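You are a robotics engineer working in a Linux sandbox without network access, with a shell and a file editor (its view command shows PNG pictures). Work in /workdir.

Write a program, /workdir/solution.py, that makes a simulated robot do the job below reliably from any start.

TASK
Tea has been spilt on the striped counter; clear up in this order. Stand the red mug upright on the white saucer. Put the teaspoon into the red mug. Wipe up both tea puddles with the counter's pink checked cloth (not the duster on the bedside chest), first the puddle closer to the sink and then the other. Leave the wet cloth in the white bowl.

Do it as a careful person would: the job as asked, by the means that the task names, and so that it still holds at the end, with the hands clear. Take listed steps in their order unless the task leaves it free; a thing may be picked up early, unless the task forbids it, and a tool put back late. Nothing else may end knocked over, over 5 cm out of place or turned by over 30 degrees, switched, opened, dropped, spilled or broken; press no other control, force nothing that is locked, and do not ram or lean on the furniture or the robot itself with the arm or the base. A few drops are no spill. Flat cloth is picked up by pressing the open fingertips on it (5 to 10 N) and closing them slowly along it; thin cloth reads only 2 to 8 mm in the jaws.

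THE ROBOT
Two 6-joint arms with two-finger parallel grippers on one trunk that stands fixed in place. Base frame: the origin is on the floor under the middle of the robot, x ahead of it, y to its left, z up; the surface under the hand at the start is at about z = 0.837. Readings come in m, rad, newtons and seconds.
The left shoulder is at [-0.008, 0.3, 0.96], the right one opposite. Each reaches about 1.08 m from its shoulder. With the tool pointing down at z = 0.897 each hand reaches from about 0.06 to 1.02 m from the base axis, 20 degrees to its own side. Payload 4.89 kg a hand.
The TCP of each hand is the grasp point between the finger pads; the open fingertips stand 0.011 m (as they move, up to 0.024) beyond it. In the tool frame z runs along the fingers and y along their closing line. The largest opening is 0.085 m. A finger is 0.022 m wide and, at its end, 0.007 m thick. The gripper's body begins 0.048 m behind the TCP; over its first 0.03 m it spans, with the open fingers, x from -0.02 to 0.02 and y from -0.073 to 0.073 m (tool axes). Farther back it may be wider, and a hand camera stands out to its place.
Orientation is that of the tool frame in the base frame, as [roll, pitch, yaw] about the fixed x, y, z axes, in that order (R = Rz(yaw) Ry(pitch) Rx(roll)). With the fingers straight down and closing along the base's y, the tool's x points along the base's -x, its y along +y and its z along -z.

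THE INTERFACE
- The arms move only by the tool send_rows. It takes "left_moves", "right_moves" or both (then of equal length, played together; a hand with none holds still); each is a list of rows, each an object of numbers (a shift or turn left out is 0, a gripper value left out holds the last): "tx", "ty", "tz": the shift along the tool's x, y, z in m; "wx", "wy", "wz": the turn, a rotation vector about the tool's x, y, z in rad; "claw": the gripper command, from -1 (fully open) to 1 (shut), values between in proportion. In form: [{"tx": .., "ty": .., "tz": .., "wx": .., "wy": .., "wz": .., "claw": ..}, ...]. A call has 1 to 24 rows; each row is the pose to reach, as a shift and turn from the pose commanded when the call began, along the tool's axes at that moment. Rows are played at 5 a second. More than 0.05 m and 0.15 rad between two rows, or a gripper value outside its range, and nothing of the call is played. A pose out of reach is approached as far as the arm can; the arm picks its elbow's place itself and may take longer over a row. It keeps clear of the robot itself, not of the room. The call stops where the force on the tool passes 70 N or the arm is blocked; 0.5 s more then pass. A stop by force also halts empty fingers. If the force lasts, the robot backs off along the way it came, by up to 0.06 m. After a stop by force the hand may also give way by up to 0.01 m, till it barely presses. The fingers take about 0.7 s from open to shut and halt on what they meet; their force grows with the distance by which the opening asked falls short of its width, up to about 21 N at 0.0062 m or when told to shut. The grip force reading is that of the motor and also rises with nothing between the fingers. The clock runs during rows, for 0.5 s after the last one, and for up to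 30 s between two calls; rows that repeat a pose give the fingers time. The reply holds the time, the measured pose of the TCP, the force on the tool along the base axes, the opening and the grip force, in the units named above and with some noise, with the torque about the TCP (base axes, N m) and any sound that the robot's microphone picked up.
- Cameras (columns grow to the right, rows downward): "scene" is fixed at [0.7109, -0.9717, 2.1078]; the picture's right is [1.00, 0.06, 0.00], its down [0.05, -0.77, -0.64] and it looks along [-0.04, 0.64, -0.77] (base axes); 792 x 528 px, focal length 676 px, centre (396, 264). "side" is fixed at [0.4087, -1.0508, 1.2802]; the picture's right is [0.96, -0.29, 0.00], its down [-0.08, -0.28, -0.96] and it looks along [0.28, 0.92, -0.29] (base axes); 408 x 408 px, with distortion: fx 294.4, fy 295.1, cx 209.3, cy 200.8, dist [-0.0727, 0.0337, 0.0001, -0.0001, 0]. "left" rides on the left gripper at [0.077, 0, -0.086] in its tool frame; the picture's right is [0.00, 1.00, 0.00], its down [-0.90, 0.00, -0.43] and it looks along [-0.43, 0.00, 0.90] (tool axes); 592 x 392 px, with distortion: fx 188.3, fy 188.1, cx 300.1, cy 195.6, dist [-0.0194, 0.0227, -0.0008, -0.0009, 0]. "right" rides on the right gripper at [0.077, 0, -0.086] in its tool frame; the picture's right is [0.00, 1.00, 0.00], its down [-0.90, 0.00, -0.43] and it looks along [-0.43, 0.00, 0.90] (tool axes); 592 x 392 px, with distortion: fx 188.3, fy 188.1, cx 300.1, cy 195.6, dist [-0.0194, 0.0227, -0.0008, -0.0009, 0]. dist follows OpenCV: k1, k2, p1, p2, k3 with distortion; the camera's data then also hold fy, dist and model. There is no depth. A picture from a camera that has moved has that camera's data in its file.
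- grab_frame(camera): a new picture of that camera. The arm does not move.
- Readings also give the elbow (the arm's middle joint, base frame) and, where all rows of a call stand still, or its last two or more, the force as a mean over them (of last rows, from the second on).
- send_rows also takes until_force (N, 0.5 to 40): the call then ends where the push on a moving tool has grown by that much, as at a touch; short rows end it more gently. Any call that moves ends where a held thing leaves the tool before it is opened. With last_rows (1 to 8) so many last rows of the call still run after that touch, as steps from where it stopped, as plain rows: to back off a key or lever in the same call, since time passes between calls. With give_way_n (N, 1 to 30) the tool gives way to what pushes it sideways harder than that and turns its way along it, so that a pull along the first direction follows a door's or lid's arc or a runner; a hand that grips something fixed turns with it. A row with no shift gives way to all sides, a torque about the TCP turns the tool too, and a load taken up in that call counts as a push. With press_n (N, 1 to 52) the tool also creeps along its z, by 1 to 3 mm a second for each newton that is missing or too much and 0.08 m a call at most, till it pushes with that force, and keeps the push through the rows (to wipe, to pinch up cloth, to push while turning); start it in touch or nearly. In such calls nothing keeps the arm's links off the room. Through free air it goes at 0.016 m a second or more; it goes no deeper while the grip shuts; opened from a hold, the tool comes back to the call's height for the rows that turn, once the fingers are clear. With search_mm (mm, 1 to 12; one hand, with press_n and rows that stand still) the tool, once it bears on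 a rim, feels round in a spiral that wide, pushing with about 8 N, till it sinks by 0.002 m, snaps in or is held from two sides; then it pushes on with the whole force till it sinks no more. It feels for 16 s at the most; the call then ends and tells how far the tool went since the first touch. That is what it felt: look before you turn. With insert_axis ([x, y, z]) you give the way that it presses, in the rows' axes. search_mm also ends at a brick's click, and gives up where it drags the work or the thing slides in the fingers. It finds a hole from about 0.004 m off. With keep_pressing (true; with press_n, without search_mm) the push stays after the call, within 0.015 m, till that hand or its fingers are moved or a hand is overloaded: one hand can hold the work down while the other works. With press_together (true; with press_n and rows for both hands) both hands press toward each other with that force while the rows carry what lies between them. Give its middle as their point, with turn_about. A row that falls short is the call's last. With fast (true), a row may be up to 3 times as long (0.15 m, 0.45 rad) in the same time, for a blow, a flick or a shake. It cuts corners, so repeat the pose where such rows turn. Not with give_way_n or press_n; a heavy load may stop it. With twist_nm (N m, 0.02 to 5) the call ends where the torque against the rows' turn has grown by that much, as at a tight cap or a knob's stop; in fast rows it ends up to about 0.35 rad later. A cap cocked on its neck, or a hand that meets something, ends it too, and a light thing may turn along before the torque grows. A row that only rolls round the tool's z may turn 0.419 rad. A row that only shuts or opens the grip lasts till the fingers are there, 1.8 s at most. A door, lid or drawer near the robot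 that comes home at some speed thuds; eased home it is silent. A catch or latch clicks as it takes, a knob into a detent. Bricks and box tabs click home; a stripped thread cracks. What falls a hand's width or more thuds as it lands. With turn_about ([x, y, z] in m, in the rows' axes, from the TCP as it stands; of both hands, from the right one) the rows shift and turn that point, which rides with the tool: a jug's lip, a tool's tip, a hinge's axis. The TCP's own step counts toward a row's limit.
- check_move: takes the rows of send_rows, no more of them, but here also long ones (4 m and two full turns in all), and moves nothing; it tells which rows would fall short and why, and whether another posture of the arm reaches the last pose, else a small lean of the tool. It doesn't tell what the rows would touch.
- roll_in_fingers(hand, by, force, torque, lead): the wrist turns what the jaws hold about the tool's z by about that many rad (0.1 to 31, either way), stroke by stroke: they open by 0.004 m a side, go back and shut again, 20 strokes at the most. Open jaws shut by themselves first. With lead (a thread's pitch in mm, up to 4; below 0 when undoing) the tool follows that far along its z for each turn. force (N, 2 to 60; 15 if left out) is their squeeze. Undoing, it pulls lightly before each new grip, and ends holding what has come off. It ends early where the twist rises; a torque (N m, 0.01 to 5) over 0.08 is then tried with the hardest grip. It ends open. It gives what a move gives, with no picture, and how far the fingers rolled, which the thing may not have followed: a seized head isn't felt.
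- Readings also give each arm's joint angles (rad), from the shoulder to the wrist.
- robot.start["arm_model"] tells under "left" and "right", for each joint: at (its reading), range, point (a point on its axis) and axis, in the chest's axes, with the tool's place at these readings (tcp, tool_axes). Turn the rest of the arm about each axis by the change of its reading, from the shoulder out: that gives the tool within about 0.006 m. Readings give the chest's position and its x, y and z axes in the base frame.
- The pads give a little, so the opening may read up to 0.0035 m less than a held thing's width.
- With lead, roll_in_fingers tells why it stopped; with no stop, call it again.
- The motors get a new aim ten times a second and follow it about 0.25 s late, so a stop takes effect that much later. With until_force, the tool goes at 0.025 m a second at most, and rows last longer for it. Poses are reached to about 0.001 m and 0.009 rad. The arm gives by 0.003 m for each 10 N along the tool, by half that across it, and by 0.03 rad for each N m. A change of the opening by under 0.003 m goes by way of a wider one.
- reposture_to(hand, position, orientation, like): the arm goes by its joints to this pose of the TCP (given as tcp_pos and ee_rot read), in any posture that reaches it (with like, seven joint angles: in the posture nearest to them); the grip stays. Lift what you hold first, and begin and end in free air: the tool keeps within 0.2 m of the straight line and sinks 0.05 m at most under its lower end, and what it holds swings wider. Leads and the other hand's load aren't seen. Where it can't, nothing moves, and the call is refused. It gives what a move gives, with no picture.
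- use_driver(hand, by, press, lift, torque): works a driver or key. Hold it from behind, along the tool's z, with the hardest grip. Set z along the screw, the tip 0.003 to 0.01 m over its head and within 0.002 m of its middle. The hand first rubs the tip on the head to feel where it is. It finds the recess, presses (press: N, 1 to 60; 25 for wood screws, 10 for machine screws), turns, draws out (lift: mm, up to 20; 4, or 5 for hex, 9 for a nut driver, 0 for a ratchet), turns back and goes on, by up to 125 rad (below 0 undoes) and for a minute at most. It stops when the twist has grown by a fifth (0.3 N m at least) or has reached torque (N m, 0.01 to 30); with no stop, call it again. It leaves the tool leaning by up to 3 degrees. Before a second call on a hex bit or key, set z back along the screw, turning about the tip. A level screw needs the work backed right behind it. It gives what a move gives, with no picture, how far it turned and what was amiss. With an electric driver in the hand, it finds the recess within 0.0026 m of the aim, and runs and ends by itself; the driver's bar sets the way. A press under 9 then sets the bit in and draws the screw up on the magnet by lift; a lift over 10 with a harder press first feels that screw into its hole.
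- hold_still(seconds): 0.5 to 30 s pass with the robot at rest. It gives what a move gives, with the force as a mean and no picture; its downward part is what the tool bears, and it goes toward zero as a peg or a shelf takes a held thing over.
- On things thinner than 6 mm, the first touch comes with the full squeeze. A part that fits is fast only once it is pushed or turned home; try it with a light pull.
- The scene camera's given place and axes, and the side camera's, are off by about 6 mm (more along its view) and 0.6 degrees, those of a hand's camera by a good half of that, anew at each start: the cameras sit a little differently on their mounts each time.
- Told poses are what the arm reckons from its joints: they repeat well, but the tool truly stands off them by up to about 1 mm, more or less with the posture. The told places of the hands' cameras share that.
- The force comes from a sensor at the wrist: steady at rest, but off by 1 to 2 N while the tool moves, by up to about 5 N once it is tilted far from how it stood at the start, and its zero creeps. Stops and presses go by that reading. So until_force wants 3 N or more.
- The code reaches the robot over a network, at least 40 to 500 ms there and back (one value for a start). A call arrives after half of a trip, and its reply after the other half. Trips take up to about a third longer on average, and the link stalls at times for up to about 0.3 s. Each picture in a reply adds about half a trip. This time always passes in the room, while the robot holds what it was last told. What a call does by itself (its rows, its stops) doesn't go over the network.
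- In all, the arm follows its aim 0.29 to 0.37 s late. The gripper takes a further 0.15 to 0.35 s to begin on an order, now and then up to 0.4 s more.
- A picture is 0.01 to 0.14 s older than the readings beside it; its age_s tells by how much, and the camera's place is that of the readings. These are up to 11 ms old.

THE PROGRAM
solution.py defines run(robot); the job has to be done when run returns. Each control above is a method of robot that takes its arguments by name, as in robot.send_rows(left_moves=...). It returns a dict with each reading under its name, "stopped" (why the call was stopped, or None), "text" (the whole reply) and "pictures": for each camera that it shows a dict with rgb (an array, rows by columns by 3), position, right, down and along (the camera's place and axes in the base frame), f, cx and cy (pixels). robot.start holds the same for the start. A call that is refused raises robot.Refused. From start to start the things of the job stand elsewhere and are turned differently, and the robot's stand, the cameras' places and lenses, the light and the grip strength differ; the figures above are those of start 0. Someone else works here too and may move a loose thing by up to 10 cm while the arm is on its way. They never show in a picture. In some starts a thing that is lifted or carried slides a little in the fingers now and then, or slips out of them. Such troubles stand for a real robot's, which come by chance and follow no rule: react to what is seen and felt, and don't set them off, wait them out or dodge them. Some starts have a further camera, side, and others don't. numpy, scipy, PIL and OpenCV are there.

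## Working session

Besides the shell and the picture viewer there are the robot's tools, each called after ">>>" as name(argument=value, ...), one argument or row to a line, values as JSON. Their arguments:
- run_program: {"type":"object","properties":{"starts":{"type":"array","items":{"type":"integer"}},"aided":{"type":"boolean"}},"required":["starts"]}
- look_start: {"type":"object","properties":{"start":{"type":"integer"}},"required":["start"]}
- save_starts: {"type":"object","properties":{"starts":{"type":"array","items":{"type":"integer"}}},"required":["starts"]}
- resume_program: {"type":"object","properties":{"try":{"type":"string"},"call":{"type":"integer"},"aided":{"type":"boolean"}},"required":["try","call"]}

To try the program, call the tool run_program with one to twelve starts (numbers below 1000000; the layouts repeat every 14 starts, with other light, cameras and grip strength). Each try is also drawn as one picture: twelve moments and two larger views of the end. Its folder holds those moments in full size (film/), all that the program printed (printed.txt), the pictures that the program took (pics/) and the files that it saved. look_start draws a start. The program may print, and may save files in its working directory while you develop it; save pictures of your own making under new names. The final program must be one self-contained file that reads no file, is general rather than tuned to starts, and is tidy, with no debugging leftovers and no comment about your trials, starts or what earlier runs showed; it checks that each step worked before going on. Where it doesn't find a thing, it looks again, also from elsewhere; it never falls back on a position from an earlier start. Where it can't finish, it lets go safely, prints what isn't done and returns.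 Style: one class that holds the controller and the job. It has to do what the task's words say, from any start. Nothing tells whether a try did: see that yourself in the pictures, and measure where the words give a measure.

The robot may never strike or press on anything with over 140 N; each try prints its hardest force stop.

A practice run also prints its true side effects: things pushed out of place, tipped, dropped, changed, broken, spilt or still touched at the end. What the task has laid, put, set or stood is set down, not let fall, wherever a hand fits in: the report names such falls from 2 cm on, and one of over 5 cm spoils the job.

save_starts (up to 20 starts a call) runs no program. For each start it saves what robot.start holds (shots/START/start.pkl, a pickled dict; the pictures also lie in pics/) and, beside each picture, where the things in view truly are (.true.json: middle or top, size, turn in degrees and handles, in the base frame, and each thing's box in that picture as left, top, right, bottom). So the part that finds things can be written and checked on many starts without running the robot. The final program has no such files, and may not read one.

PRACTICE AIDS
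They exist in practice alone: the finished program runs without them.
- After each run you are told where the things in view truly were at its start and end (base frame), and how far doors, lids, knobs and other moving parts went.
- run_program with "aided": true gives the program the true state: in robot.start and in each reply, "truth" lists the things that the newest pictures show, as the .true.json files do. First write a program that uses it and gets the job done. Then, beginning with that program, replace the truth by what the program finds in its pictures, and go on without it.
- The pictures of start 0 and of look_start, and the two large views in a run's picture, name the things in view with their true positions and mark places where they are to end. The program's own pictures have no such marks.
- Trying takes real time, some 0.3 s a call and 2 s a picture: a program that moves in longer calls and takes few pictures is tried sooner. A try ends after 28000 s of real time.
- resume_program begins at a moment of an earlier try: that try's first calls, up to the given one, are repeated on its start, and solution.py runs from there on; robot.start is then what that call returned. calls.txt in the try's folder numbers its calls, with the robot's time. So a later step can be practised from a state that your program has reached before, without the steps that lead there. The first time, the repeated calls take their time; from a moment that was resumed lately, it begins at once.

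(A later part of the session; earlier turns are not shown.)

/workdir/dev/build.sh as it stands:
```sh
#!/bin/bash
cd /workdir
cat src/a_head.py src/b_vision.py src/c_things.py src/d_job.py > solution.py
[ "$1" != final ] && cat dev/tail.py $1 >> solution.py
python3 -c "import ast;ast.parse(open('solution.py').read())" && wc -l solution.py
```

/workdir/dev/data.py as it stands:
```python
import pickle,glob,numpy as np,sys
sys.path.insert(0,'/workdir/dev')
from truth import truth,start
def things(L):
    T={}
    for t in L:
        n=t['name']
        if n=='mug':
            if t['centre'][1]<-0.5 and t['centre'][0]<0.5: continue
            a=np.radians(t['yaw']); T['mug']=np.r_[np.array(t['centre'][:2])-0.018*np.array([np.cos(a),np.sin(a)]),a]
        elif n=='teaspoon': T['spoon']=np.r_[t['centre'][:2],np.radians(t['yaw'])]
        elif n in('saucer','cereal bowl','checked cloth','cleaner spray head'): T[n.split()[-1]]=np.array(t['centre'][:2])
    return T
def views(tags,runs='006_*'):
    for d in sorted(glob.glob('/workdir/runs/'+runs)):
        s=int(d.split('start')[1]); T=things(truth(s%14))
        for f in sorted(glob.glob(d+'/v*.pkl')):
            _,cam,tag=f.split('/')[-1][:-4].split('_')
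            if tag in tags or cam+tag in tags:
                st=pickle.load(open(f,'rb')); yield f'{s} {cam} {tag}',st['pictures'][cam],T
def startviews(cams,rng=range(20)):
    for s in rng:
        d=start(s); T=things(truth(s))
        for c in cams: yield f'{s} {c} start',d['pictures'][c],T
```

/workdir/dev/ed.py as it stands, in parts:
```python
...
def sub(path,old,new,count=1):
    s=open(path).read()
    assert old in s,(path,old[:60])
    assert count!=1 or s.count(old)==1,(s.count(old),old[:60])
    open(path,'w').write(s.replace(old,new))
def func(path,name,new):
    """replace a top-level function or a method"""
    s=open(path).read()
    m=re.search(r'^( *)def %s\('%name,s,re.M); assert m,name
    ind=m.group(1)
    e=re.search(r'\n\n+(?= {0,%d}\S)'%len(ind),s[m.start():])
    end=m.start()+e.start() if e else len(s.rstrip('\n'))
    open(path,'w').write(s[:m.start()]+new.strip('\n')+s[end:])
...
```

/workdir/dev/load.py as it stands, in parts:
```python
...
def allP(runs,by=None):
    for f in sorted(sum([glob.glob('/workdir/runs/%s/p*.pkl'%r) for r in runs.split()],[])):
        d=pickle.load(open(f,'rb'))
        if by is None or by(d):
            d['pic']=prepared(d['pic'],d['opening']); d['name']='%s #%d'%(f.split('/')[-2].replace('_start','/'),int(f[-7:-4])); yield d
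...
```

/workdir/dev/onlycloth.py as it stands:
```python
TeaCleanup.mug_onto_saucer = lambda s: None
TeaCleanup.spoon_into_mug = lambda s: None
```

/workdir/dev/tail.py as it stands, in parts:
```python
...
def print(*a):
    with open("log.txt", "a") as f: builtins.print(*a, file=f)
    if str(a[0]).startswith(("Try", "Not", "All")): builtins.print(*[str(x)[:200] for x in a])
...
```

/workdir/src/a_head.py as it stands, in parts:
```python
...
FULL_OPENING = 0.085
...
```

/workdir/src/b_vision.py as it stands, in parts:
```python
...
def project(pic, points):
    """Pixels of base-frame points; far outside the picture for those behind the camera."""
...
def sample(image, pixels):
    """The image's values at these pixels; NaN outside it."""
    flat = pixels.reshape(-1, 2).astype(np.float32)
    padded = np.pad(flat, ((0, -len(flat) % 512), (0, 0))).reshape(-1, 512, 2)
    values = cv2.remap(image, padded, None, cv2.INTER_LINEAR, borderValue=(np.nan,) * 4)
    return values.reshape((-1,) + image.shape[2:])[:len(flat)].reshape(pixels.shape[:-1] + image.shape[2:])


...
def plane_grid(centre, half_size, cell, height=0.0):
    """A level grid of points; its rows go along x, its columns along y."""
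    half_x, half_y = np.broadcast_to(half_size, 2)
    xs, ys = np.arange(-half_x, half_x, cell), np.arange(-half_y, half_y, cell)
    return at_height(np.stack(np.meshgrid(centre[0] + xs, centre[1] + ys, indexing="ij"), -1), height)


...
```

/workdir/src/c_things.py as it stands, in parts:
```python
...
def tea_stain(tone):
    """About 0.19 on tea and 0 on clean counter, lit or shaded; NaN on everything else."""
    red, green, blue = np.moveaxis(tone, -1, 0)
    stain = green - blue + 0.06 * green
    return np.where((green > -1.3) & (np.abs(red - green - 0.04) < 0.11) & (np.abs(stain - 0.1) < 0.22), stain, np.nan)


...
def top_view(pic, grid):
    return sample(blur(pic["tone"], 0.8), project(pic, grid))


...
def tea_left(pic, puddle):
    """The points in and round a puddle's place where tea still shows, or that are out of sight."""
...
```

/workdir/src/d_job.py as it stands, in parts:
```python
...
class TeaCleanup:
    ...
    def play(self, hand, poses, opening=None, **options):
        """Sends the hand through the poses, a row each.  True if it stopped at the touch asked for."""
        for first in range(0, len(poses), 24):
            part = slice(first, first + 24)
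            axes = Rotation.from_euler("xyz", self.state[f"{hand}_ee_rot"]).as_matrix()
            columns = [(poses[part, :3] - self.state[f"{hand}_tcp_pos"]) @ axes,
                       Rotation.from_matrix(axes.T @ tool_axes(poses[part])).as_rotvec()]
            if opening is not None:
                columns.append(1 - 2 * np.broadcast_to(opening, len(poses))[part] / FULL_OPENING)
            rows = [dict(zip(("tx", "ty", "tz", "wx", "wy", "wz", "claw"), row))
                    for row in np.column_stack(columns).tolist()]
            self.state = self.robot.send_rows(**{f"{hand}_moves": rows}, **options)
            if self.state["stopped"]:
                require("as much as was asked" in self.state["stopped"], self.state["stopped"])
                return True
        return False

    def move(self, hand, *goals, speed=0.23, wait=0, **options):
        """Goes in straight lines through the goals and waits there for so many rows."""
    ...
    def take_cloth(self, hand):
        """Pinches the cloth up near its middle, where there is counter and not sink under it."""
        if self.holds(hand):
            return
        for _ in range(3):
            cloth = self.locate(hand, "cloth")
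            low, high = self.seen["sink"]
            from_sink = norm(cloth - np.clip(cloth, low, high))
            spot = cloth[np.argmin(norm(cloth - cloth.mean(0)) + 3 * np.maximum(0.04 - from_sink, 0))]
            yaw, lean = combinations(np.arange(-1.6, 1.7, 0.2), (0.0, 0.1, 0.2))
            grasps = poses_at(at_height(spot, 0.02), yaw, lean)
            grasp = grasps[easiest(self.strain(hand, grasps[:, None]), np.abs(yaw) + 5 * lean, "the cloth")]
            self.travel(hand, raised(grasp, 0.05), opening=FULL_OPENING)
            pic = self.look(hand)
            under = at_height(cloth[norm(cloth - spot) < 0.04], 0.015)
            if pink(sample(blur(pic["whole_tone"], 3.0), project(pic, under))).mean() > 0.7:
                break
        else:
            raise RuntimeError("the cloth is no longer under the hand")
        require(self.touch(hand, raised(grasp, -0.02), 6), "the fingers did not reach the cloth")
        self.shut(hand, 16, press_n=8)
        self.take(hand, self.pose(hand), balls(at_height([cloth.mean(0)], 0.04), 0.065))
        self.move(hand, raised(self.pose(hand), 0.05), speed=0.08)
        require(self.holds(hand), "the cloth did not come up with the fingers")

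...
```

```bash
cd /workdir && cat src/c_things.py; cat dev/ed.py dev/load.py dev/lg.sh; ls; ls tries 2>/dev/null | tail -20
```

```text
def spoon_shape():
    """The spoon's outline [side, handle or bowl, point] as (along towards the bowl, across, up)."""
    along = np.linspace(-0.067, 0.018, 20)
    handle = np.stack([along, np.interp(along, [-0.07, -0.045, 0.0], [0.0028, 0.0034, 0.0024]),
                       np.interp(along, [-0.07, 0.01], [0.003, 0.01])], -1)
    angle = np.linspace(0.07, 2.75, 20)
    bowl = np.stack([0.0472 + 0.0228 * np.cos(angle), 0.0142 * np.sin(angle) * (1 - 0.1 * np.cos(angle)),
                     np.full_like(angle, 0.011)], -1)
    return np.array([handle, bowl]) * np.array([[1, 1, 1], [1, -1, 1]])[:, None, None]


def lying_spoon(places, points):
    """Points of the spoon's own frame, for spoons lying at these (x, y, heading of the bowl)."""
    axes = np.stack([heading(places[:, 2]), heading(places[:, 2] + np.pi / 2), np.tile(UP, (len(places), 1))], 1)
    return (at_height(places, 0.0)[:, None] + points.reshape(-1, 3) @ axes).reshape((-1,) + points.shape)


def steel_signs(pic, grid):
    """Top-view layers: edge direction (two), edge strength, light, greyness, and being unlike the counter."""
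    top = sample(pic["tone"], project(pic, grid))
    light, (red, green, blue) = blur(top[..., 1], 0.8), np.moveaxis(blur(top, 1.5), -1, 0)
    edge = (np.gradient(light, axis=0) + 1j * np.gradient(light, axis=1)) ** 2
    edge /= np.nan_to_num(np.abs(edge)) + 2 * np.median(np.append(np.abs(edge)[np.isfinite(edge)], 0.001)) + 1e-6
    unlike = np.maximum(np.abs(red - green) - 0.1, -1.25 - green)
    return np.dstack([edge.real, edge.imag, np.abs(edge), np.clip(light, -1.2, 0.3),
                      np.clip(blue - 1.05 * green, -0.03, 0.12), np.clip(10 * unlike, 0, 1)])


def seen_mean(values, axis):
    """Mean of the seen values, drawn towards 0 where under half of them are seen."""
    return np.nansum(values, axis) / np.maximum(np.isfinite(values).sum(axis), values.shape[axis] / 2)


def spoon_like_places(edges, grid, cell, shape, normals):
    """The places where the edge directions best follow both sides of a spoon's handle and bowl."""
    margin, bins = int(0.075 / cell), 12
    facing = [blur(np.nan_to_num(edges @ heading(2 * np.pi * k / bins)[:2]), 0.8) for k in range(bins)]
    angles, scores = np.radians(np.arange(0, 360, 3.0)), []
    for angle in angles:
        shifts = np.rint(lying_spoon(np.array([[0, 0, angle]]), shape)[0, ..., :2] / cell).astype(int)
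        layers = np.rint((normals + angle) / np.pi * bins).astype(int) % bins
        sums = np.array([sum(facing[k][margin + i:i - margin:2, margin + j:j - margin:2]
                             for (i, j), k in zip(shifts[part], layers[part])) for part in np.ndindex(2, 2)])
        scores.append(sums.min(0) + sums.mean(0))
    scores, centres = np.array(scores), grid[margin:-margin:2, margin:-margin:2]
    return [[*centres[i, j, :2], angles[scores[:, i, j].argmax()]] for i, j in peaks(scores.max(0), 7, 25)]


def find_spoon(pics, near, within):
    """The teaspoon lying on the counter: (x, y, heading of its bowl), or None."""
    cell = 0.00125
    grid = plane_grid(near, np.add(within, 0.08), cell, 0.009)
    signs = seen_mean(np.array([steel_signs(pic, grid) for pic in pics]), 0).astype(np.float32)
    signs[signs[..., 2] == 0] = np.nan
    shape = spoon_shape()
    tangents = np.gradient(shape, axis=2)
    normals = np.arctan2(tangents[..., 1], tangents[..., 0]) + np.pi / 2
    probes = np.array([shape, shape * [1, 0.5, 1], shape + np.sign(shape) * [0, 0.008, 0]])

    def merit(places):
        values = sample(signs, (lying_spoon(places, probes) - grid[0, 0])[..., 1::-1] / cell)
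        double = 2 * (places[:, 2, None, None, None, None] + normals)
        values[..., 0] = values[..., 0] * np.cos(double) + values[..., 1] * np.sin(double)
        outline, inside, outside = seen_mean(values, 4).reshape(len(places), 3, 4, -1).transpose(1, 3, 2, 0)
        aligned, darker, greyer = outline[0], outside[3] - inside[3], inside[4] - outside[4]
        return (0.65 * aligned.mean(0) + 0.4 * aligned.min(0) + 3.5 * greyer.min(0) + 2.5 * greyer[::2].mean(0)
                + 0.35 * darker.min(0) + 0.4 * outside[2].min(0) - 0.3 * outside[5].max(0))

    nudges = np.array(list(itertools.product((-1, 0, 1), repeat=3))) * [1, 1, 20]
    places = np.array(spoon_like_places(signs[..., :2], grid, cell, shape, normals))
    for step in (0.003, 0.002, 0.0015, 0.001, 0.0005):
        tried = places[:, None] + step * nudges
        merits = merit(tried.reshape(-1, 3)).reshape(len(places), -1)
        places = tried[np.arange(len(places)), merits.argmax(1)]
    return places[merits.max(1).argmax()] if merits.max() > 0.58 else None


def patches(mask):
    """The mask's connected patches, the largest first."""
    labels, _ = ndimage.label(mask)
    return [labels == 1 + label for label in np.argsort(-np.bincount(labels.ravel())[1:])[:8]]


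def fringe(patch):
    """A narrow band round the patch."""
    return ndimage.binary_dilation(patch, iterations=7) & ~ndimage.binary_dilation(patch, iterations=3)


def tea_stain(tone):
    """About 0.19 on tea and 0 on clean counter, lit or shaded; NaN on everything else."""
    red, green, blue = np.moveaxis(tone, -1, 0)
    stain = green - blue + 0.06 * green
    return np.where((green > -1.3) & (np.abs(red - green - 0.04) < 0.11) & (np.abs(stain - 0.1) < 0.22), stain, np.nan)


def pink(tone):
    """Pixels of checked cloth."""
    red, green, blue = np.moveaxis(tone, -1, 0)
    return (red - green > 0.12) & (blue - green > 0.33 * (red - green)) & (red > blue) & (red > -1.5)


def top_view(pic, grid):
    return sample(blur(pic["tone"], 0.8), project(pic, grid))


def nearest(sightings):
    """Of (distance, what was seen) pairs, what was seen from nearest; None if there are none."""
    return min(sightings, key=lambda sighting: sighting[0])[1] if sightings else None


def find_puddles(pics, near, within):
    """The points of each of the two puddles, from the nearest picture that shows both whole, or None."""
    cell = 0.003
    grid, sightings = plane_grid(near, within, cell), []
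    for pic in pics:
        stain = tea_stain(top_view(pic, grid))
        puddles = [grid[patch][:, :2] for patch in patches(ndimage.binary_opening(stain > 0.09))
                   if patch.sum() * cell ** 2 > 0.001 and np.mean(stain[fringe(patch)] < 0.07) > 0.8]
        if len(puddles) >= 2:
            distance = max(norm(at_height(points.mean(0), 0.0) - pic["position"]) for points in puddles[:2])
            sightings.append((distance, puddles[:2]))
    return nearest(sightings)


def tea_left(pic, puddle):
    """The points in and round a puddle's place where tea still shows, or that are out of sight."""
    grid = plane_grid(puddle.mean(0), 0.1, 0.003)
    stain = tea_stain(top_view(pic, grid))
    distance = cdist(grid.reshape(-1, 3)[:, :2], puddle).min(1).reshape(stain.shape)
    stain -= np.median(np.append(stain[np.isfinite(stain) & (distance > 0.01)], 0))
    unseen = ndimage.binary_opening(np.isnan(stain) & (distance < 0.003), iterations=3)
    return grid[((stain > 0.085) & (distance < 0.03)) | unseen][:, :2]


def cloth_in_bowl(pic, bowl):
    """True if a view from above shows the cloth, and nearly all of it within the bowl's rim."""
    grid = plane_grid(bowl, 0.12, 0.003, BOWL_HEIGHT)
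    from_middle = norm(grid[pink(top_view(pic, grid))][:, :2] - bowl)
    print("INBOWL", len(from_middle), np.mean(from_middle < DISH_RADIUS))
    return len(from_middle) > 300 and np.mean(from_middle < DISH_RADIUS) > 0.9


def find_cloth(pics, near, within):
    """The points of the pink cloth that has the counter round it (the duster has not), or None."""
    cell = 0.003
    grid, sightings = plane_grid(near, np.add(within, 0.1), cell, 0.015), []
    for pic in pics:
        top = top_view(pic, grid)
        counter = (np.abs(tea_stain(top)) < 0.25) & (top[..., 1] > -0.9)
        for patch in patches(ndimage.binary_closing(pink(top), iterations=3)):
            band = fringe(patch)
            if patch.sum() * cell ** 2 > 0.005 and counter[band].mean() > 0.45 and np.isfinite(top[band]).mean() > 0.9:
                sightings.append((norm(grid[patch].mean(0) - pic["position"]), grid[patch][:, :2]))
    return nearest(sightings)


def find_sink(pics, near, within):
    """Opposite corners of the sink, a large dark grey patch, from the view most nearly above it, or None."""
    cell = 0.005
    grid, sightings = plane_grid(near, within, cell), []
    for pic in pics:
        top = top_view(pic, grid)
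        grey = ndimage.binary_closing((top[..., 1] < -0.45) & (np.ptp(top, axis=-1) < 0.2), iterations=2)
        for patch in patches(ndimage.binary_opening(grey, np.ones((21, 21)))):
            if patch.sum() * cell ** 2 > 0.06 and np.mean(top[patch][:, 1] < -0.8) > 0.4:
                corners = np.percentile(grid[patch][:, :2], (0.5, 99.5), axis=0)
                sightings.append((norm(grid[patch].mean(0) - pic["position"]), corners))
    return nearest(sightings)


def change_in_mug(before, after, mug):
    """The share of the mug's opening that differs between two pictures taken from one place."""
    grid = plane_grid(mug, 0.05, 0.001, mug[3] + MUG_HEIGHT)
    old, new = (np.nan_to_num(top_view(pic, grid)[..., 1]) for pic in (before, after))
    inside = norm(grid[..., :2] - mug[:2]) < MUG_RADIUS - 0.008
    new -= np.median((new - old)[inside])
    excess = np.maximum(new - ndimage.maximum_filter(old, 7), ndimage.minimum_filter(old, 7) - new)
    return np.mean(excess[inside] > 0.1)


def find_bottles(pics):
    """Balls round whatever stands tall and is green, blue or yellow in every view that shows it."""
    points = np.concatenate([plane_grid(pics[0]["position"], 0.45, 0.01, height).reshape(-1, 3)
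                             for height in np.arange(0.03, 0.3, 0.01)])
    red, green, blue = np.array([top_view(pic, points) for pic in pics]).T
    gaudy = (green > -1.8) & ((green - red > 0.3) | ((green - blue > 0.7) & (red - green < 0.4)))
    points = points[(gaudy | np.isnan(green)).all(1) & (gaudy.sum(1) >= 2)]
    return balls(np.unique(np.round(points / 0.025), axis=0) * 0.025, 0.025)


import re
def sub(path,old,new,count=1):
    s=open(path).read()
    assert old in s,(path,old[:60])
    assert count!=1 or s.count(old)==1,(s.count(old),old[:60])
    open(path,'w').write(s.replace(old,new))
def func(path,name,new):
    """replace a top-level function or a method"""
    s=open(path).read()
    m=re.search(r'^( *)def %s\('%name,s,re.M); assert m,name
    ind=m.group(1)
    e=re.search(r'\n\n+(?= {0,%d}\S)'%len(ind),s[m.start():])
    end=m.start()+e.start() if e else len(s.rstrip('\n'))
    open(path,'w').write(s[:m.start()]+new.strip('\n')+s[end:])
V='/workdir/src/b_vision.py'; H='/workdir/src/a_head.py'; J='/workdir/src/d_job.py'; C='/workdir/src/c_things.py'
import sys,glob,pickle,time; sys.path.insert(0,'/workdir/dev')
from data import *; from sheet import sheet
exec(open('/workdir/src/a_head.py').read()+open('/workdir/src/b_vision.py').read()+''.join(open(f).read() for f in glob.glob('/workdir/src/c_*.py')))
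np.set_printoptions(suppress=True,precision=3,linewidth=200)
import os; DBG=0
CAL=pickle.load(open('/workdir/dev/cal.pkl','rb')) if os.path.exists('/workdir/dev/cal.pkl') else {}
def prep(name,p,cal=True):
    s,cam,tag=name.split()
    pic=prepared(p,{'mughover':0.04,'spoonhover':0.035}.get(tag,0.085))
    return remounted(pic,CAL[int(s),cam]) if cal and (int(s),cam) in CAL else pic
def P(run,n):
    d=pickle.load(open(glob.glob('/workdir/runs/%s/p%03d.pkl'%(run,n))[0],'rb')); d['pic']=prepared(d['pic'],d['opening']); d['name']='%s #%d'%(run,n); return d
def allP(runs,by=None):
    for f in sorted(sum([glob.glob('/workdir/runs/%s/p*.pkl'%r) for r in runs.split()],[])):
        d=pickle.load(open(f,'rb'))
        if by is None or by(d):
            d['pic']=prepared(d['pic'],d['opening']); d['name']='%s #%d'%(f.split('/')[-2].replace('_start','/'),int(f[-7:-4])); yield d
def tr(d,name):
    t=d['true'].get({"spoon": "teaspoon", "bowl": "cereal bowl", "cloth": "checked cloth"}.get(name, name))
    if t is None: return None
    a=np.radians(t[1] or 0); return np.r_[np.array(t[0][:2])-(0.018*heading(a)[:2] if name=='mug' else 0),a,t[0][2]]
#!/bin/bash
# lg.sh run from to : compact log
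awk -v a=${2:-0} -v b=${3:-999} '/^#/{n=substr($1,2)+0} n>=a&&n<=b' /workdir/runs/$1/log.txt | sed -E 's/ T \[[^]]*\]//; s/ err [0-9.]+//; s/; the commanded.*//; s/([0-9]\.[0-9]{3})[0-9]/\1/g; s/ +/ /g; s/stopped in row/row/' | cut -c1-${W:-170}
dev
pics
runs
shots
solution.py
src
start0
```

```bash
cd /workdir && ls runs | tr '\n' ' '; dev/lg.sh 009_start8 40 75; grep -h "shut" runs/00[89]*/log.txt | sed -E 's/.* o /o /' | tr '\n' ';'
```

```text
002_start0 003_start0 004_start0 005_start0 006_start1 006_start2 006_start3 006_start4 006_start5 006_start6 006_start7 006_start8 008_start0 008_start2 008_start3 009_start1 009_start10 009_start11 009_start12 009_start13 009_start4 009_start5 009_start6 009_start7 009_start8 009_start9 #40 91.1 r travel<view [ 0.497 -0.297 1.042 0.001 -0.058 ] F [-0.3, 1.0, 0.4] o 0.085 0.1 
#41 look right
#42 94.5 r travel<view [ 0.403 0.054 0.975 -0.001 0.047 ] F [-0.2, 0.1, -0.1] o 0.085 0.1 
#43 look right
 find spoon [0.39 0.053 4.151] ERR [ 1. -0.5] 1 deg
#44 98.9 r travel<take_spoon [ 0.410 0.086 0.911 1.006 -0.302 ] F [0.0, 0.0, 1.4] o 0.035 0.1 
#45 look right
 find spoon [0.39 0.054 4.128] ERR [ 1. -0.] -0 deg
#46 101.3 r take_spoon<spoon_into_mug [ 0.412 0.088 0.878 1.010 -0.595 ] F [0.0, 0.1, 3.2] o 0.035 0.1 
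#47 103.2 r touch<take_spoon [ 0.412 0.088 0.862 1.012 -0.599 ] F [0.3, -0.6, 4.3] o 0.035 0.5 {'until_force': 3} row 3 (right hand): touch
#48 104.3 r take_spoon<spoon_into_mug [ 0.412 0.088 0.864 1.012 -0.599 ] F [-0.2, 0.0, 2.4] o 0.035 0.0 
#49 111.5 r shut<take_spoon [ 0.412 0.088 0.864 1.011 -0.606 ] F [-0.1, 0.1, 1.8] o 0.008 3.5 
#50 113.0 r take_spoon<spoon_into_mug [ 0.412 0.088 0.899 1.011 -0.602 ] F [-0.3, -0.3, 1.3] o 0.008 3.1 
#51 115.3 r travel<spoon_into_mug [ 0.438 -0.090 0.899 1.200 -0.602 ] F [0.3, 0.0, 2.1] o 0.008 3.2 
#52 119.5 r spoon_into_mug [ 0.473 -0.284 1.074 1.198 0.651 ] F [-0.5, 2.7, -2.1] o 0.008 3.3 
#53 look right
 TRUE teaspoon [0.487, -0.251, 1.029] 67.0 118
 find mug [ 0.467 -0.298 -0.139 0.009 ] ERR [ 1.6 -0.6] 1 deg
#54 125.5 r touch<spoon_into_mug [ 0.469 -0.293 0.967 1.198 0.651 ] F [-0.6, 3.0, -1.3] o 0.0 18.4 {'until_force': 3} row 14 (right hand): the held thing left the tool
Trying to put the spoon into the mug: row 14 (right hand): the held thing left the tool
#55 128.1 r release<put_back [ 0.469 -0.293 0.967 1.199 0.651 ] F [-0.6, 2.5, -1.3] o 0.039 0.2 
#56 130.0 r release<put_back [ 0.469 -0.293 1.049 1.199 0.649 ] F [-0.3, 2.5, -1.4] o 0.039 0.1 
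#57 133.3 r travel<spoon_is_in [ 0.498 -0.297 1.042 -0.001 -0.061 ] F [-0.5, 1.0, 0.4] o 0.084 0.1 
#58 look right
 TRUE teaspoon [0.453, -0.255, 0.857] 27.0 173
SHARE 0.0
#59 136.7 r travel<view [ 0.402 0.054 0.975 -0.001 0.047 ] F [-0.3, 0.3, -0.2] o 0.084 0.1 
#60 look right
 find spoon [0.312 0.133 4.600] ERR [-141. 388.5] -123 deg
#61 140.4 r travel<view [0.319 0.144 0.974 1.001 0.054 ] F [-0.5, 1.2, 0.4] o 0.084 0.0 
#62 look right
 find spoon [0.311 0.127 4.585] ERR [-142. 382.5] -124 deg
#63 143.7 r travel<take_spoon [ 0.315 0.166 0.912 1.448 -0.302 ] F [-0.3, -0.3, 1.6] o 0.034 0.0 
#64 look right
 find spoon None 
Trying to put the spoon into the mug: the spoon is no longer under the hand
#65 146.8 r release<put_back [ 0.315 0.166 0.912 1.448 -0.3 ] F [-0.4, -0.3, 1.5] o 0.039 0.1 
#66 148.8 r release<put_back [ 0.315 0.166 1.012 1.448 -0.3 ] F [-0.2, 0.1, 1.4] o 0.039 0.0 
#67 152.3 r travel<spoon_is_in [ 0.496 -0.297 1.043 0.001 -0.051 ] F [-0.5, 1.2, -0.3] o 0.085 0.2 
#68 look right
SHARE 0.0
#69 156.3 r travel<view [ 0.325 0.128 0.976 -0.005 0.051 ] F [0.2, -0.6, 0.9] o 0.085 0.1 
#70 look right
 find spoon [ 0.284 -0.018 4.966] ERR [-168.5 237. ] -102 deg
#71 160.1 r travel<view [ 0.292 -0.007 0.974 1.004 0.052 ] F [-0.1, 0.2, -0.1] o 0.085 0.2 
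#72 look right
 find spoon [ 0.309 -0.113 1.683 ] ERR [-144. 141.5] 69 deg
#73 164.8 r travel<view [ 0.32 -0.121 0.974 -0.601 0.054 ] F [0.2, 0.2, 0.5] o 0.085 0.1 
#74 look right
 find spoon [ 0.306 -0.234 1.615] ERR [-146.5 20.5] 66 deg
#75 169.4 r rest<travel [ 0.450 -0.619 1.25 -0.001 -0.003 ] F [-0.8, 0.4, 0.1] o 0.085 0.1 
o 0.0065 41.1  ;o 0.0085 41.7  ;o 0.0085 6.0  ;o 0.0076 37.5  ;o 0.008 27.3  ;o 0.0063 38.6  ;o 0.0079 38.5  ;o 0.0061 26.3  ;o 0.008 6.5  ;o 0.0056 26.9  ;o 0.008 21.0  ;o 0.0076 27.8  ;o 0.0084 27.7  ;o 0.0065 21.5  ;o 0.0084 21.7  ;o 0.006 26.5  ;o 0.008 5.9  ;o 0.0068 33.6  ;o 0.008 8.4  ;o 0.008 3.0  ;o 0.0084 3.5  ;o 0.0065 33.8  ;
```

```bash
cd /workdir && for f in runs/00[89]*/log.txt; do echo $f $(grep -A3 "shut<take_spoon" $f | grep -v look | sed -E 's/^#[0-9]+ ([0-9.]+) .* o /t\1 o /' | tr '\n' ';'); done; cat runs/009_start8/calls.txt | sed -n 45,52p | cut -c1-600; ls runs/009_start8
```

```text
runs/009_start1/log.txt t90.3 o 0.0085 41.7 ;t91.7 o 0.0085 41.3 ;t94.4 o 0.0 33.9 stopped in row 7 (right hand): the held thing left the tool; the commanded pose is now the measured one;Trying to put the spoon into the mug: stopped in row 7 (right hand): the held thing left the tool; the commanded pose is now the measured one;--;t126.7 o 0.0085 6.0 ;t128.2 o 0.008 5.5 ;t129.6 o 0.008 5.0 ;t133.6 o 0.008 4.7 ;
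runs/009_start10/log.txt t104.9 o 0.008 27.3 ;t106.5 o 0.008 27.9 ;t109.8 o 0.008 27.8 ;t114.0 o 0.0076 26.3 ;
runs/009_start11/log.txt t88.7 o 0.0079 38.5 ;t90.0 o 0.0079 38.6 ;t92.2 o 0.0079 38.8 ;t96.2 o 0.0079 38.6 ;
runs/009_start12/log.txt t99.0 o 0.008 6.5 ;t100.4 o 0.008 6.2 ;t101.9 o 0.008 5.8 ;t106.2 o 0.008 6.5 ;
runs/009_start13/log.txt t87.7 o 0.008 21.0 ;t89.1 o 0.008 20.7 ;t91.2 o 0.008 21.0 ;t95.2 o 0.008 20.4 ;
runs/009_start4/log.txt t126.1 o 0.0084 27.7 ;t127.5 o 0.0084 27.8 ;t128.6 o 0.0084 27.8 ;t132.5 o 0.008 28.0 ;
runs/009_start5/log.txt t88.4 o 0.0084 21.7 ;t89.7 o 0.0084 21.9 ;t90.8 o 0.0084 21.7 ;t94.7 o 0.0081 21.8 ;
runs/009_start6/log.txt t101.5 o 0.008 5.9 ;t103.0 o 0.008 6.1 ;t104.2 o 0.008 6.1 ;t108.3 o 0.008 6.8 ;
runs/009_start7/log.txt t92.1 o 0.008 8.4 ;t93.5 o 0.008 8.8 ;t95.4 o 0.008 8.6 ;t99.4 o 0.008 9.0 ;
runs/009_start8/log.txt t111.5 o 0.0084 3.5 ;t113.0 o 0.008 3.1 ;t115.3 o 0.008 3.2 ;t119.5 o 0.008 3.3 ;
runs/009_start9/log.txt
45 99.2 s grab_frame
46 101.3 s send_rows
47 103.2 s send_rows
48 104.3 s send_rows
49 111.5 s send_rows
50 113.0 s send_rows
51 115.3 s send_rows
52 119.5 s send_rows
calls.txt
film
film.png
log.txt
p003.pkl
p005.pkl
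p007.pkl
p009.pkl
p011.pkl
p014.pkl
p016.pkl
p018.pkl
p020.pkl
p022.pkl
p024.pkl
p026.pkl
p028.pkl
p034.pkl
p039.pkl
p041.pkl
p043.pkl
p045.pkl
p053.pkl
p058.pkl
p060.pkl
p062.pkl
p064.pkl
p068.pkl
p070.pkl
p072.pkl
p074.pkl
p077.pkl
p079.pkl
p081.pkl
p083.pkl
p085.pkl
p088.pkl
p090.pkl
p092.pkl
p094.pkl
p096.pkl
pics
printed.txt
solution.py
```

```bash
cd /workdir/dev && cat > e1.py <<'EOF'
from ed import *
sub(J,"columns.append(1 - 2 * np.broadcast_to(opening, len(poses))[part] / FULL_OPENING)","columns.append(np.clip(1 - 2 * np.broadcast_to(opening, len(poses))[part] / FULL_OPENING, -1, 1))")
func(J,"shut",'''
    def shut(self, hand):
        self.move(hand, opening=0.0, wait=2)
''')
sub(J,"self.shut(hand, 16, press_n=8)","self.move(hand, opening=np.linspace(0.08, 0, 20), wait=20, press_n=8)")
EOF
python3 e1.py && cd .. && dev/build.sh dev/onlycloth.py
```

```text
1078 solution.py
```

>>> run_program(
  starts=[0,3,4],
  aided=true,
)

```text
start 0: the program ran to its end; ended at 116 s after 50 calls; force stops 0; side effects: none; picture: runs/010_start0/film.png
truly, at the start (base frame, m): mug middle [0.958, -0.401, 0.884], turned 109.0 degrees; saucer middle [0.513, -0.337, 0.847], turned 176.0 degrees; teaspoon middle [0.408, -0.045, 0.844], turned -129.0 degrees; checked cloth middle [0.612, 0.313, 0.847], its own corners [[0.541, 0.263, 0.848], [0.537, 0.345, 0.842], [0.537, 0.347, 0.855], [0.534, 0.28, 0.852]], 19% lying open; cereal bowl middle [0.41, 0.36, 0.871], turned 35.0 degrees; cleaner spray head middle [0.442, -0.615, 0.953], turned -20.0 degrees; cleaner spray trigger middle [0.42, -0.607, 1.014], turned to -0.0 degrees (shut 0.0, open 22.0); nozzle cap middle [0.465, -0.722, 1.031], turned -110.0 degrees; cleaner spray bottle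 middle [0.46, -0.622, 0.921], turned -20.0 degrees; sink plug middle [0.455, -0.512, 0.851], turned -90.0 degrees; sponge middle [0.34, -0.512, 0.853]; washing-up liquid middle [0.465, -0.722, 0.935], turned -110.0 degrees; mug middle [0.338, -0.615, 0.884], turned 70.0 degrees
truly, at the end (base frame, m): mug middle [0.958, -0.401, 0.884], turned 109.0 degrees; saucer middle [0.513, -0.337, 0.847], turned 176.0 degrees; teaspoon middle [0.408, -0.045, 0.844], turned -129.0 degrees; checked cloth middle [0.412, 0.363, 0.875], its own corners [[0.364, 0.324, 0.874], [0.356, 0.391, 0.884], [0.356, 0.397, 0.895], [0.353, 0.331, 0.891]], 11% lying open; cereal bowl middle [0.41, 0.36, 0.871], turned 35.0 degrees; cleaner spray head middle [0.442, -0.615, 0.953], turned -20.0 degrees; cleaner spray trigger middle [0.42, -0.607, 1.014], turned to -0.0 degrees (shut 0.0, open 22.0); nozzle cap middle [0.465, -0.722, 1.031], turned -110.0 degrees; cleaner spray bottle middle [0.46, -0.622, 0.921], turned -20.0 degrees; washing-up liquid middle [0.465, -0.722, 0.935], turned -110.0 degrees; mug middle [0.338, -0.615, 0.884], turned 70.0 degrees; tumbler middle [0.34, -0.729, 0.883], turned -90.0 degrees; sink plug middle [0.455, -0.512, 0.851], turned -90.0 degrees; sponge middle [0.34, -0.512, 0.853]
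truly, parts that move: cleaner spray trigger turns from 0 (shut) to 22 (open) degrees: -0 at the start, -0 to -0 on the way, -0 at the end; tap nozzle turns from 0 (shut) to 28 (open) degrees: -0 at the start, -0 to -0 on the way, -0 at the end; tap hose turns from 0 (shut) to 22 (open) degrees: -0 at the start, -0 to -0 on the way, -0 at the end; tap lever turns from 0 (shut) to 90 (open) degrees: 0 at the start, 0 to 0 on the way, 0 at the end
All done.

start 3: the program ran to its end; ended at 98 s after 50 calls; force stops 0; side effects: none; picture: runs/010_start3/film.png
truly, at the start (base frame, m): mug middle [1.028, -0.17, 0.884], turned 171.0 degrees; saucer middle [0.453, -0.128, 0.847], turned 138.0 degrees; teaspoon middle [0.45, 0.139, 0.844], turned -9.0 degrees; checked cloth middle [0.712, 0.413, 0.847], its own corners [[0.641, 0.363, 0.848], [0.637, 0.445, 0.842], [0.637, 0.447, 0.855], [0.634, 0.38, 0.852]], 19% lying open; cereal bowl middle [0.482, 0.453, 0.871], turned -131.0 degrees; cleaner spray trigger middle [0.52, -0.528, 1.014], turned to -0.0 degrees (shut 0.0, open 22.0); cleaner spray head middle [0.542, -0.536, 0.953], turned -20.0 degrees; nozzle cap middle [0.565, -0.643, 1.031], turned -110.0 degrees; mug middle [0.438, -0.536, 0.884], turned 70.0 degrees; washing-up liquid middle [0.565, -0.643, 0.935], turned -110.0 degrees; tumbler middle [0.44, -0.65, 0.883], turned -90.0 degrees; cleaner spray bottle middle [0.56, -0.543, 0.921], turned -20.0 degrees; sponge middle [0.44, -0.433, 0.853]
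truly, at the end (base frame, m): mug middle [1.028, -0.17, 0.884], turned 171.0 degrees; saucer middle [0.453, -0.128, 0.847], turned 138.0 degrees; teaspoon middle [0.45, 0.139, 0.844], turned -9.0 degrees; checked cloth middle [0.482, 0.454, 0.875], its own corners [[0.445, 0.405, 0.88], [0.421, 0.464, 0.883], [0.42, 0.471, 0.893], [0.435, 0.407, 0.894]], 11% lying open; cereal bowl middle [0.482, 0.453, 0.871], turned -131.0 degrees; nozzle cap middle [0.565, -0.643, 1.031], turned -110.0 degrees; cleaner spray head middle [0.542, -0.536, 0.953], turned -20.0 degrees; cleaner spray trigger middle [0.52, -0.528, 1.014], turned to -0.0 degrees (shut 0.0, open 22.0); washing-up liquid middle [0.565, -0.643, 0.935], turned -110.0 degrees; cleaner spray bottle middle [0.56, -0.543, 0.921], turned -20.0 degrees; mug middle [0.438, -0.536, 0.884], turned 70.0 degrees; tumbler middle [0.44, -0.65, 0.883], turned -90.0 degrees; sponge middle [0.44, -0.433, 0.853]
truly, parts that move: cleaner spray trigger turns from 0 (shut) to 22 (open) degrees: -0 at the start, -0 to -0 on the way, -0 at the end; top counter drawer slides from 0 (shut) to 380 (open) mm: 0 at the start, 0 to 0 on the way, 0 at the end; tap nozzle turns from 0 (shut) to 28 (open) degrees: -0 at the start, -0 to -0 on the way, -0 at the end; tap lever turns from 0 (shut) to 90 (open) degrees: 0 at the start, 0 to 0 on the way, 0 at the end; tap hose turns from 0 (shut) to 22 (open) degrees: -0 at the start, -0 to -0 on the way, -0 at the end; tap spout turns from 0 (shut) to 60 (open) degrees: -0 at the start, -0 to -0 on the way, -0 at the end
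All done.

start 4: the program ran to its end; ended at 98 s after 50 calls; force stops 0; side effects: none; picture: runs/010_start4/film.png
truly, at the start (base frame, m): mug middle [0.982, -0.269, 0.884], turned 77.0 degrees; saucer middle [0.452, -0.204, 0.847], turned -10.0 degrees; teaspoon middle [0.339, 0.049, 0.844], turned 149.0 degrees; checked cloth middle [0.612, 0.313, 0.847], its own corners [[0.541, 0.263, 0.848], [0.537, 0.345, 0.842], [0.537, 0.347, 0.855], [0.534, 0.28, 0.852]], 19% lying open; cereal bowl middle [0.346, 0.319, 0.871], turned -154.0 degrees; cleaner spray head middle [0.442, -0.593, 0.953], turned -20.0 degrees; cleaner spray trigger middle [0.42, -0.585, 1.014], turned to -0.0 degrees (shut 0.0, open 22.0); sink plug middle [0.455, -0.489, 0.851], turned -90.0 degrees; cleaner spray bottle middle [0.46, -0.599, 0.921], turned -20.0 degrees; sponge middle [0.34, -0.489, 0.853]; nozzle cap middle [0.465, -0.699, 1.031], turned -110.0 degrees
truly, at the end (base frame, m): mug middle [0.982, -0.269, 0.884], turned 77.0 degrees; saucer middle [0.452, -0.204, 0.847], turned -10.0 degrees; teaspoon middle [0.339, 0.049, 0.844], turned 149.0 degrees; checked cloth middle [0.348, 0.319, 0.875], its own corners [[0.304, 0.274, 0.88], [0.293, 0.337, 0.87], [0.291, 0.353, 0.891], [0.288, 0.287, 0.897]], 11% lying open; cereal bowl middle [0.346, 0.319, 0.871], turned -154.0 degrees; cleaner spray head middle [0.442, -0.593, 0.953], turned -20.0 degrees; nozzle cap middle [0.465, -0.699, 1.031], turned -110.0 degrees; cleaner spray trigger middle [0.42, -0.585, 1.014], turned to -0.0 degrees (shut 0.0, open 22.0); washing-up liquid middle [0.465, -0.699, 0.935], turned -110.0 degrees; cleaner spray bottle middle [0.46, -0.599, 0.921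], turned -20.0 degrees; mug middle [0.338, -0.592, 0.884], turned 70.0 degrees; tumbler middle [0.34, -0.706, 0.883], turned -90.0 degrees; sink plug middle [0.455, -0.489, 0.851], turned -90.0 degrees; sponge middle [0.34, -0.489, 0.853]
truly, parts that move: cleaner spray trigger turns from 0 (shut) to 22 (open) degrees: -0 at the start, -0 to -0 on the way, -0 at the end; tap nozzle turns from 0 (shut) to 28 (open) degrees: -0 at the start, -0 to -0 on the way, -0 at the end; tap hose turns from 0 (shut) to 22 (open) degrees: -0 at the start, -0 to -0 on the way, -0 at the end; top counter drawer slides from 0 (shut) to 380 (open) mm: 0 at the start, 0 to 0 on the way, 0 at the end; tap lever turns from 0 (shut) to 90 (open) degrees: 0 at the start, 0 to 0 on the way, 0 at the end; tap spout turns from 0 (shut) to 60 (open) degrees: -0 at the start, -0 to -0 on the way, -0 at the end
All done.
```

```bash
cd /workdir; W=200 dev/lg.sh 010_start0 21 60; for r in 3 4; do grep -E "LEFT|INBOWL" runs/010_start$r/log.txt; done
```

```text
#21 39.1 r travel<survey [ 0.450 0.080 1.061 1.795 -0.094 ] F [0.3, -0.6, -0.4] o 0.085 0.0 
#22 look right
 find saucer [ 0.514 -0.336] ERR [1.1 0.5]
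 find mug [ 0.967 -0.419 1.885 0. ] ERR [ 3.6 -1.5] -1 deg
 find spoon [ 0.408 -0.045 4.021] ERR [ 0.5 -0. ] -1 deg
 find bowl [0.409 0.361] ERR [-0.1 1.4]
 find cloth (array([0.610, 0.313]), 1886) ERR [-1.5 0.8]
 find sink [[0.64 0.18 ]
 [1.035 0.635]] 
 find puddles [(array([ 0.622, -0.178]), 601), (array([0.627, 0.021 ]), 565)] 
#23 52.6 r rest<travel [ 0.450 -0.620 1.250 0.001 0.002 ] F [0.2, -0.8, 0.2] o 0.085 0.2 
#24 55.1 l travel<view [0.606 0.313 1.032 0.001 0.054 ] F [-0.6, 0.2, 0.2] o 0.085 0.1 
#25 look left
 find cloth (array([0.610, 0.313]), 1867) ERR [-1.7 0.6]
#26 57.5 l travel<take_cloth [ 0.598 0.314 0.907 0.001 -0.002 ] F [0.0, -0.6, 0.0] o 0.085 0.1 
#27 look left
#28 61.5 l touch<take_cloth [0.599 0.313 0.855 0.001 0.002 ] F [-0.2, 0.3, 2.2] o 0.085 0.1 {'until_force': 6} row 9 (left hand): touch
#29 67.0 l take_cloth<wipe [0.599 0.314 0.868 0.000 0.007 ] F [0.5, -0.7, 7.4] o 0.020 19.1 {'press_n': 8} 
#30 68.8 l take_cloth<wipe [ 0.599 0.314 0.914 0.001 -0. ] F [0.2, 0.4, -0.9] o 0.020 18.3 
#31 71.3 l travel<wipe [ 0.605 0.073 0.891 -0.005 -0. ] F [0.4, 0.2, 0.2] o 0.020 18.5 
#32 73.5 l touch<wipe [ 0.606 0.072 0.871 -0.005 0.002 ] F [0.1, -0.1, 1.6] o 0.020 18.4 {'until_force': 4} row 4 (left hand): touch
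#33 79.4 l wipe<<lambda> [ 0.623 -0.032 0.867 0.005 0.005 ] F [-0.4, 3.9, 8.4] o 0.020 18.3 {'press_n': 8} 
#34 82.1 l travel<look_beside [ 0.706 0.150 1.032 0.005 -0.005 ] F [-0.5, -0.1, -0.7] o 0.02 18.1 
#35 look left
 TRUE checked cloth [0.718, 0.151, 1.015] None None
LEFT 0 565
#36 85.3 l travel<wipe [ 0.605 -0.121 0.890 -0.001 -0. ] F [-0.1, 0.1, -0.2] o 0.02 17.8 
#37 87.6 l touch<wipe [ 0.606 -0.121 0.870 -0.001 0.002 ] F [-0.2, 0.3, 2.0] o 0.020 17.5 {'until_force': 4} row 5 (left hand): touch
#39 95.1 l wipe<<lambda> [ 0.615 -0.234 0.868 0.000 -0.002 ] F [-0.4, 3.2, 7.2] o 0.020 18.2 {'press_n': 8} 
#40 97.8 l travel<look_beside [ 0.702 -0.049 1.032 0.000 -0.005 ] F [-0.1, -0.2, -0.8] o 0.02 17.9 
#41 look left
 TRUE checked cloth [0.714, -0.049, 1.014] None None
LEFT 0 601
#42 101.0 l travel<look_beside [ 0.490 0.232 1.036 0.000 -0. ] F [-0.1, -0.1, -0.6] o 0.02 17.8 
#43 look left
 TRUE checked cloth [0.501, 0.233, 1.018] None None
 find bowl [0.410 0.361] ERR [0.5 1.4]
#44 103.9 l travel<cloth_into_bowl [ 0.400 0.362 0.925 0.000 -0.002 ] F [0.0, 0.3, 0.2] o 0.02 17.0 
#45 106.6 l touch<cloth_into_bowl [0.400 0.362 0.885 0.000 0.007 ] F [0.1, 0.4, 0.8] o 0.02 17.9 {'until_force': 4} 
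#46 109.3 l release<cloth_into_bowl [0.400 0.362 0.884 0.000 0.007 ] F [0.1, 0.2, -0.1] o 0.060 0.0 
#47 111.3 l release<cloth_into_bowl [0.400 0.361 0.974 0.000 0.007 ] F [-0.2, 0.2, -0.2] o 0.060 0.0 
#48 113.2 l travel<view [ 0.464 0.360 1.055 -0.001 -0.251 ] F [-0.3, 0.1, -0.7] o 0.085 0.0 
#49 look left
 TRUE checked cloth [0.412, 0.363, 0.875] None None
 find bowl None 
INBOWL 909 1.0
#50 116.2 l rest [ 0.480 0.370 1.229 -0.001 -0.051 ] F [-0.1, -0.4, -0.6] o 0.085 0.1 
All done.
LEFT 0 570
LEFT 0 610
INBOWL 964 1.0
LEFT 0 588
LEFT 3 646
INBOWL 934 1.0
```

View /workdir/runs/010_start0/film.png

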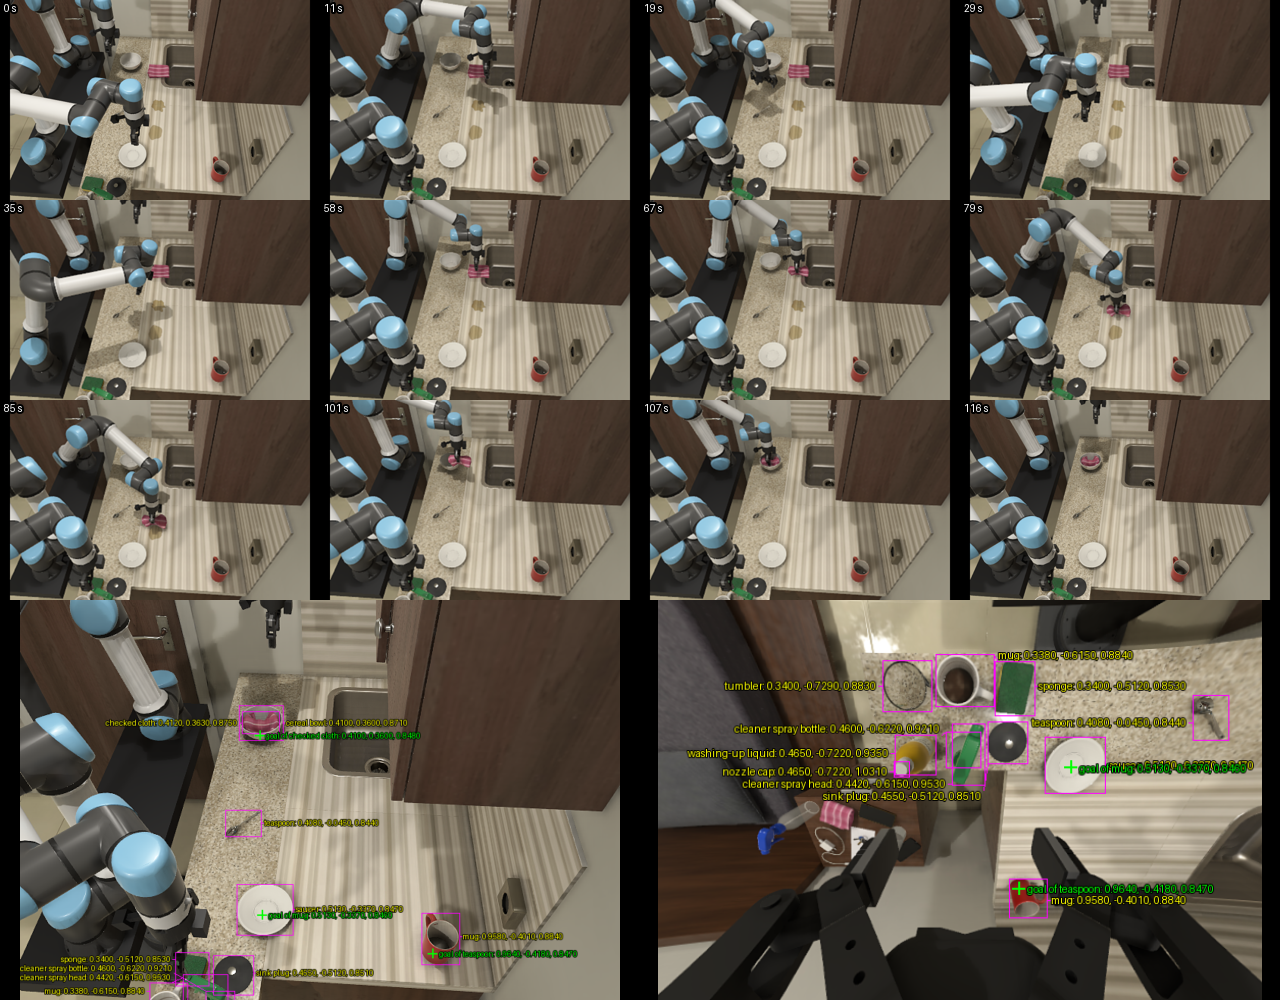

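```bash
cd /workdir/dev && cat sheet.py; ls -l --time-style=full-iso ../runs/010*/film.png ../runs/010*/log.txt ../runs/009*/log.txt | awk '{print $7,$9}'; cat > t_wipe.py <<'EOF'
from load import *
from PIL import Image
rows=[]
for d in allP(sys.argv[1],lambda d:'wipe' in d['by'][:2] and d['by'][0]=='look_beside'):
    pic=d['pic']; pud=min(d['seen']['puddles'],key=lambda q:abs(abs(q.mean(0)[1]-d['pose'][1]+0.13)))
    grid=plane_grid(pud.mean(0),0.1,0.001); top=sample(pic['rgb'].astype(np.float32),project(pic,grid)); st=tea_stain(top_view(pic,grid))
    st-=np.nanmedian(st)
    rows.append(np.concatenate([np.nan_to_num(top),np.repeat(np.nan_to_num(np.clip(st*1000+60,0,255))[...,None],3,2)],0)); print(d['name'],len(tea_left(pic,pud)))
n=6
rows+= [rows[0]*0]*(-len(rows)%n)
Image.fromarray(np.concatenate([np.concatenate(rows[i:i+n],1) for i in range(0,len(rows),n)],0).astype(np.uint8)).save('/tmp/w.png')
EOF
python3 t_wipe.py '010*'
```

```text
import sys
from PIL import Image, ImageDraw
def sheet(files,out,cols=3,scale=1.0,labels=None):
    ims=[Image.open(f).convert('RGB') if isinstance(f,str) else Image.fromarray(f) for f in files]
    w,h=int(max(i.width for i in ims)*scale),int(max(i.height for i in ims)*scale)
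    S=Image.new('RGB',(w*cols,h*((len(ims)+cols-1)//cols)))
    for k,i in enumerate(ims):
        i=i.resize((int(i.width*scale),int(i.height*scale)),Image.LANCZOS)
        ImageDraw.Draw(i).text((3,3),str(labels[k]) if labels else (files[k] if isinstance(files[k],str) else str(k)),fill=(0,255,255))
        S.paste(i,((k%cols)*w,(k//cols)*h))
    S.save(out)
if __name__=='__main__':
    sheet(sys.argv[4:],sys.argv[1],int(sys.argv[2]),float(sys.argv[3]))
15:24:16.201278258 ../runs/009_start1/log.txt
15:21:17.517626304 ../runs/009_start10/log.txt
15:21:41.847917956 ../runs/009_start11/log.txt
15:22:06.883019133 ../runs/009_start12/log.txt
15:20:23.239381831 ../runs/009_start13/log.txt
15:22:30.375447116 ../runs/009_start4/log.txt
15:21:42.636252260 ../runs/009_start5/log.txt
15:22:08.845127576 ../runs/009_start6/log.txt
15:22:57.731057082 ../runs/009_start7/log.txt
15:24:51.288337244 ../runs/009_start8/log.txt
15:24:45.265382707 ../runs/009_start9/log.txt
00:00:00.000000000 ../runs/010_start0/film.png
16:19:54.788476580 ../runs/010_start0/log.txt
00:00:00.000000000 ../runs/010_start3/film.png
16:19:20.186134851 ../runs/010_start3/log.txt
00:00:00.000000000 ../runs/010_start4/film.png
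16:18:52.265242700 ../runs/010_start4/log.txt
010/0 #35 0
010/0 #41 0
010/3 #35 0
010/3 #41 0
010/4 #35 0
010/4 #41 3
```

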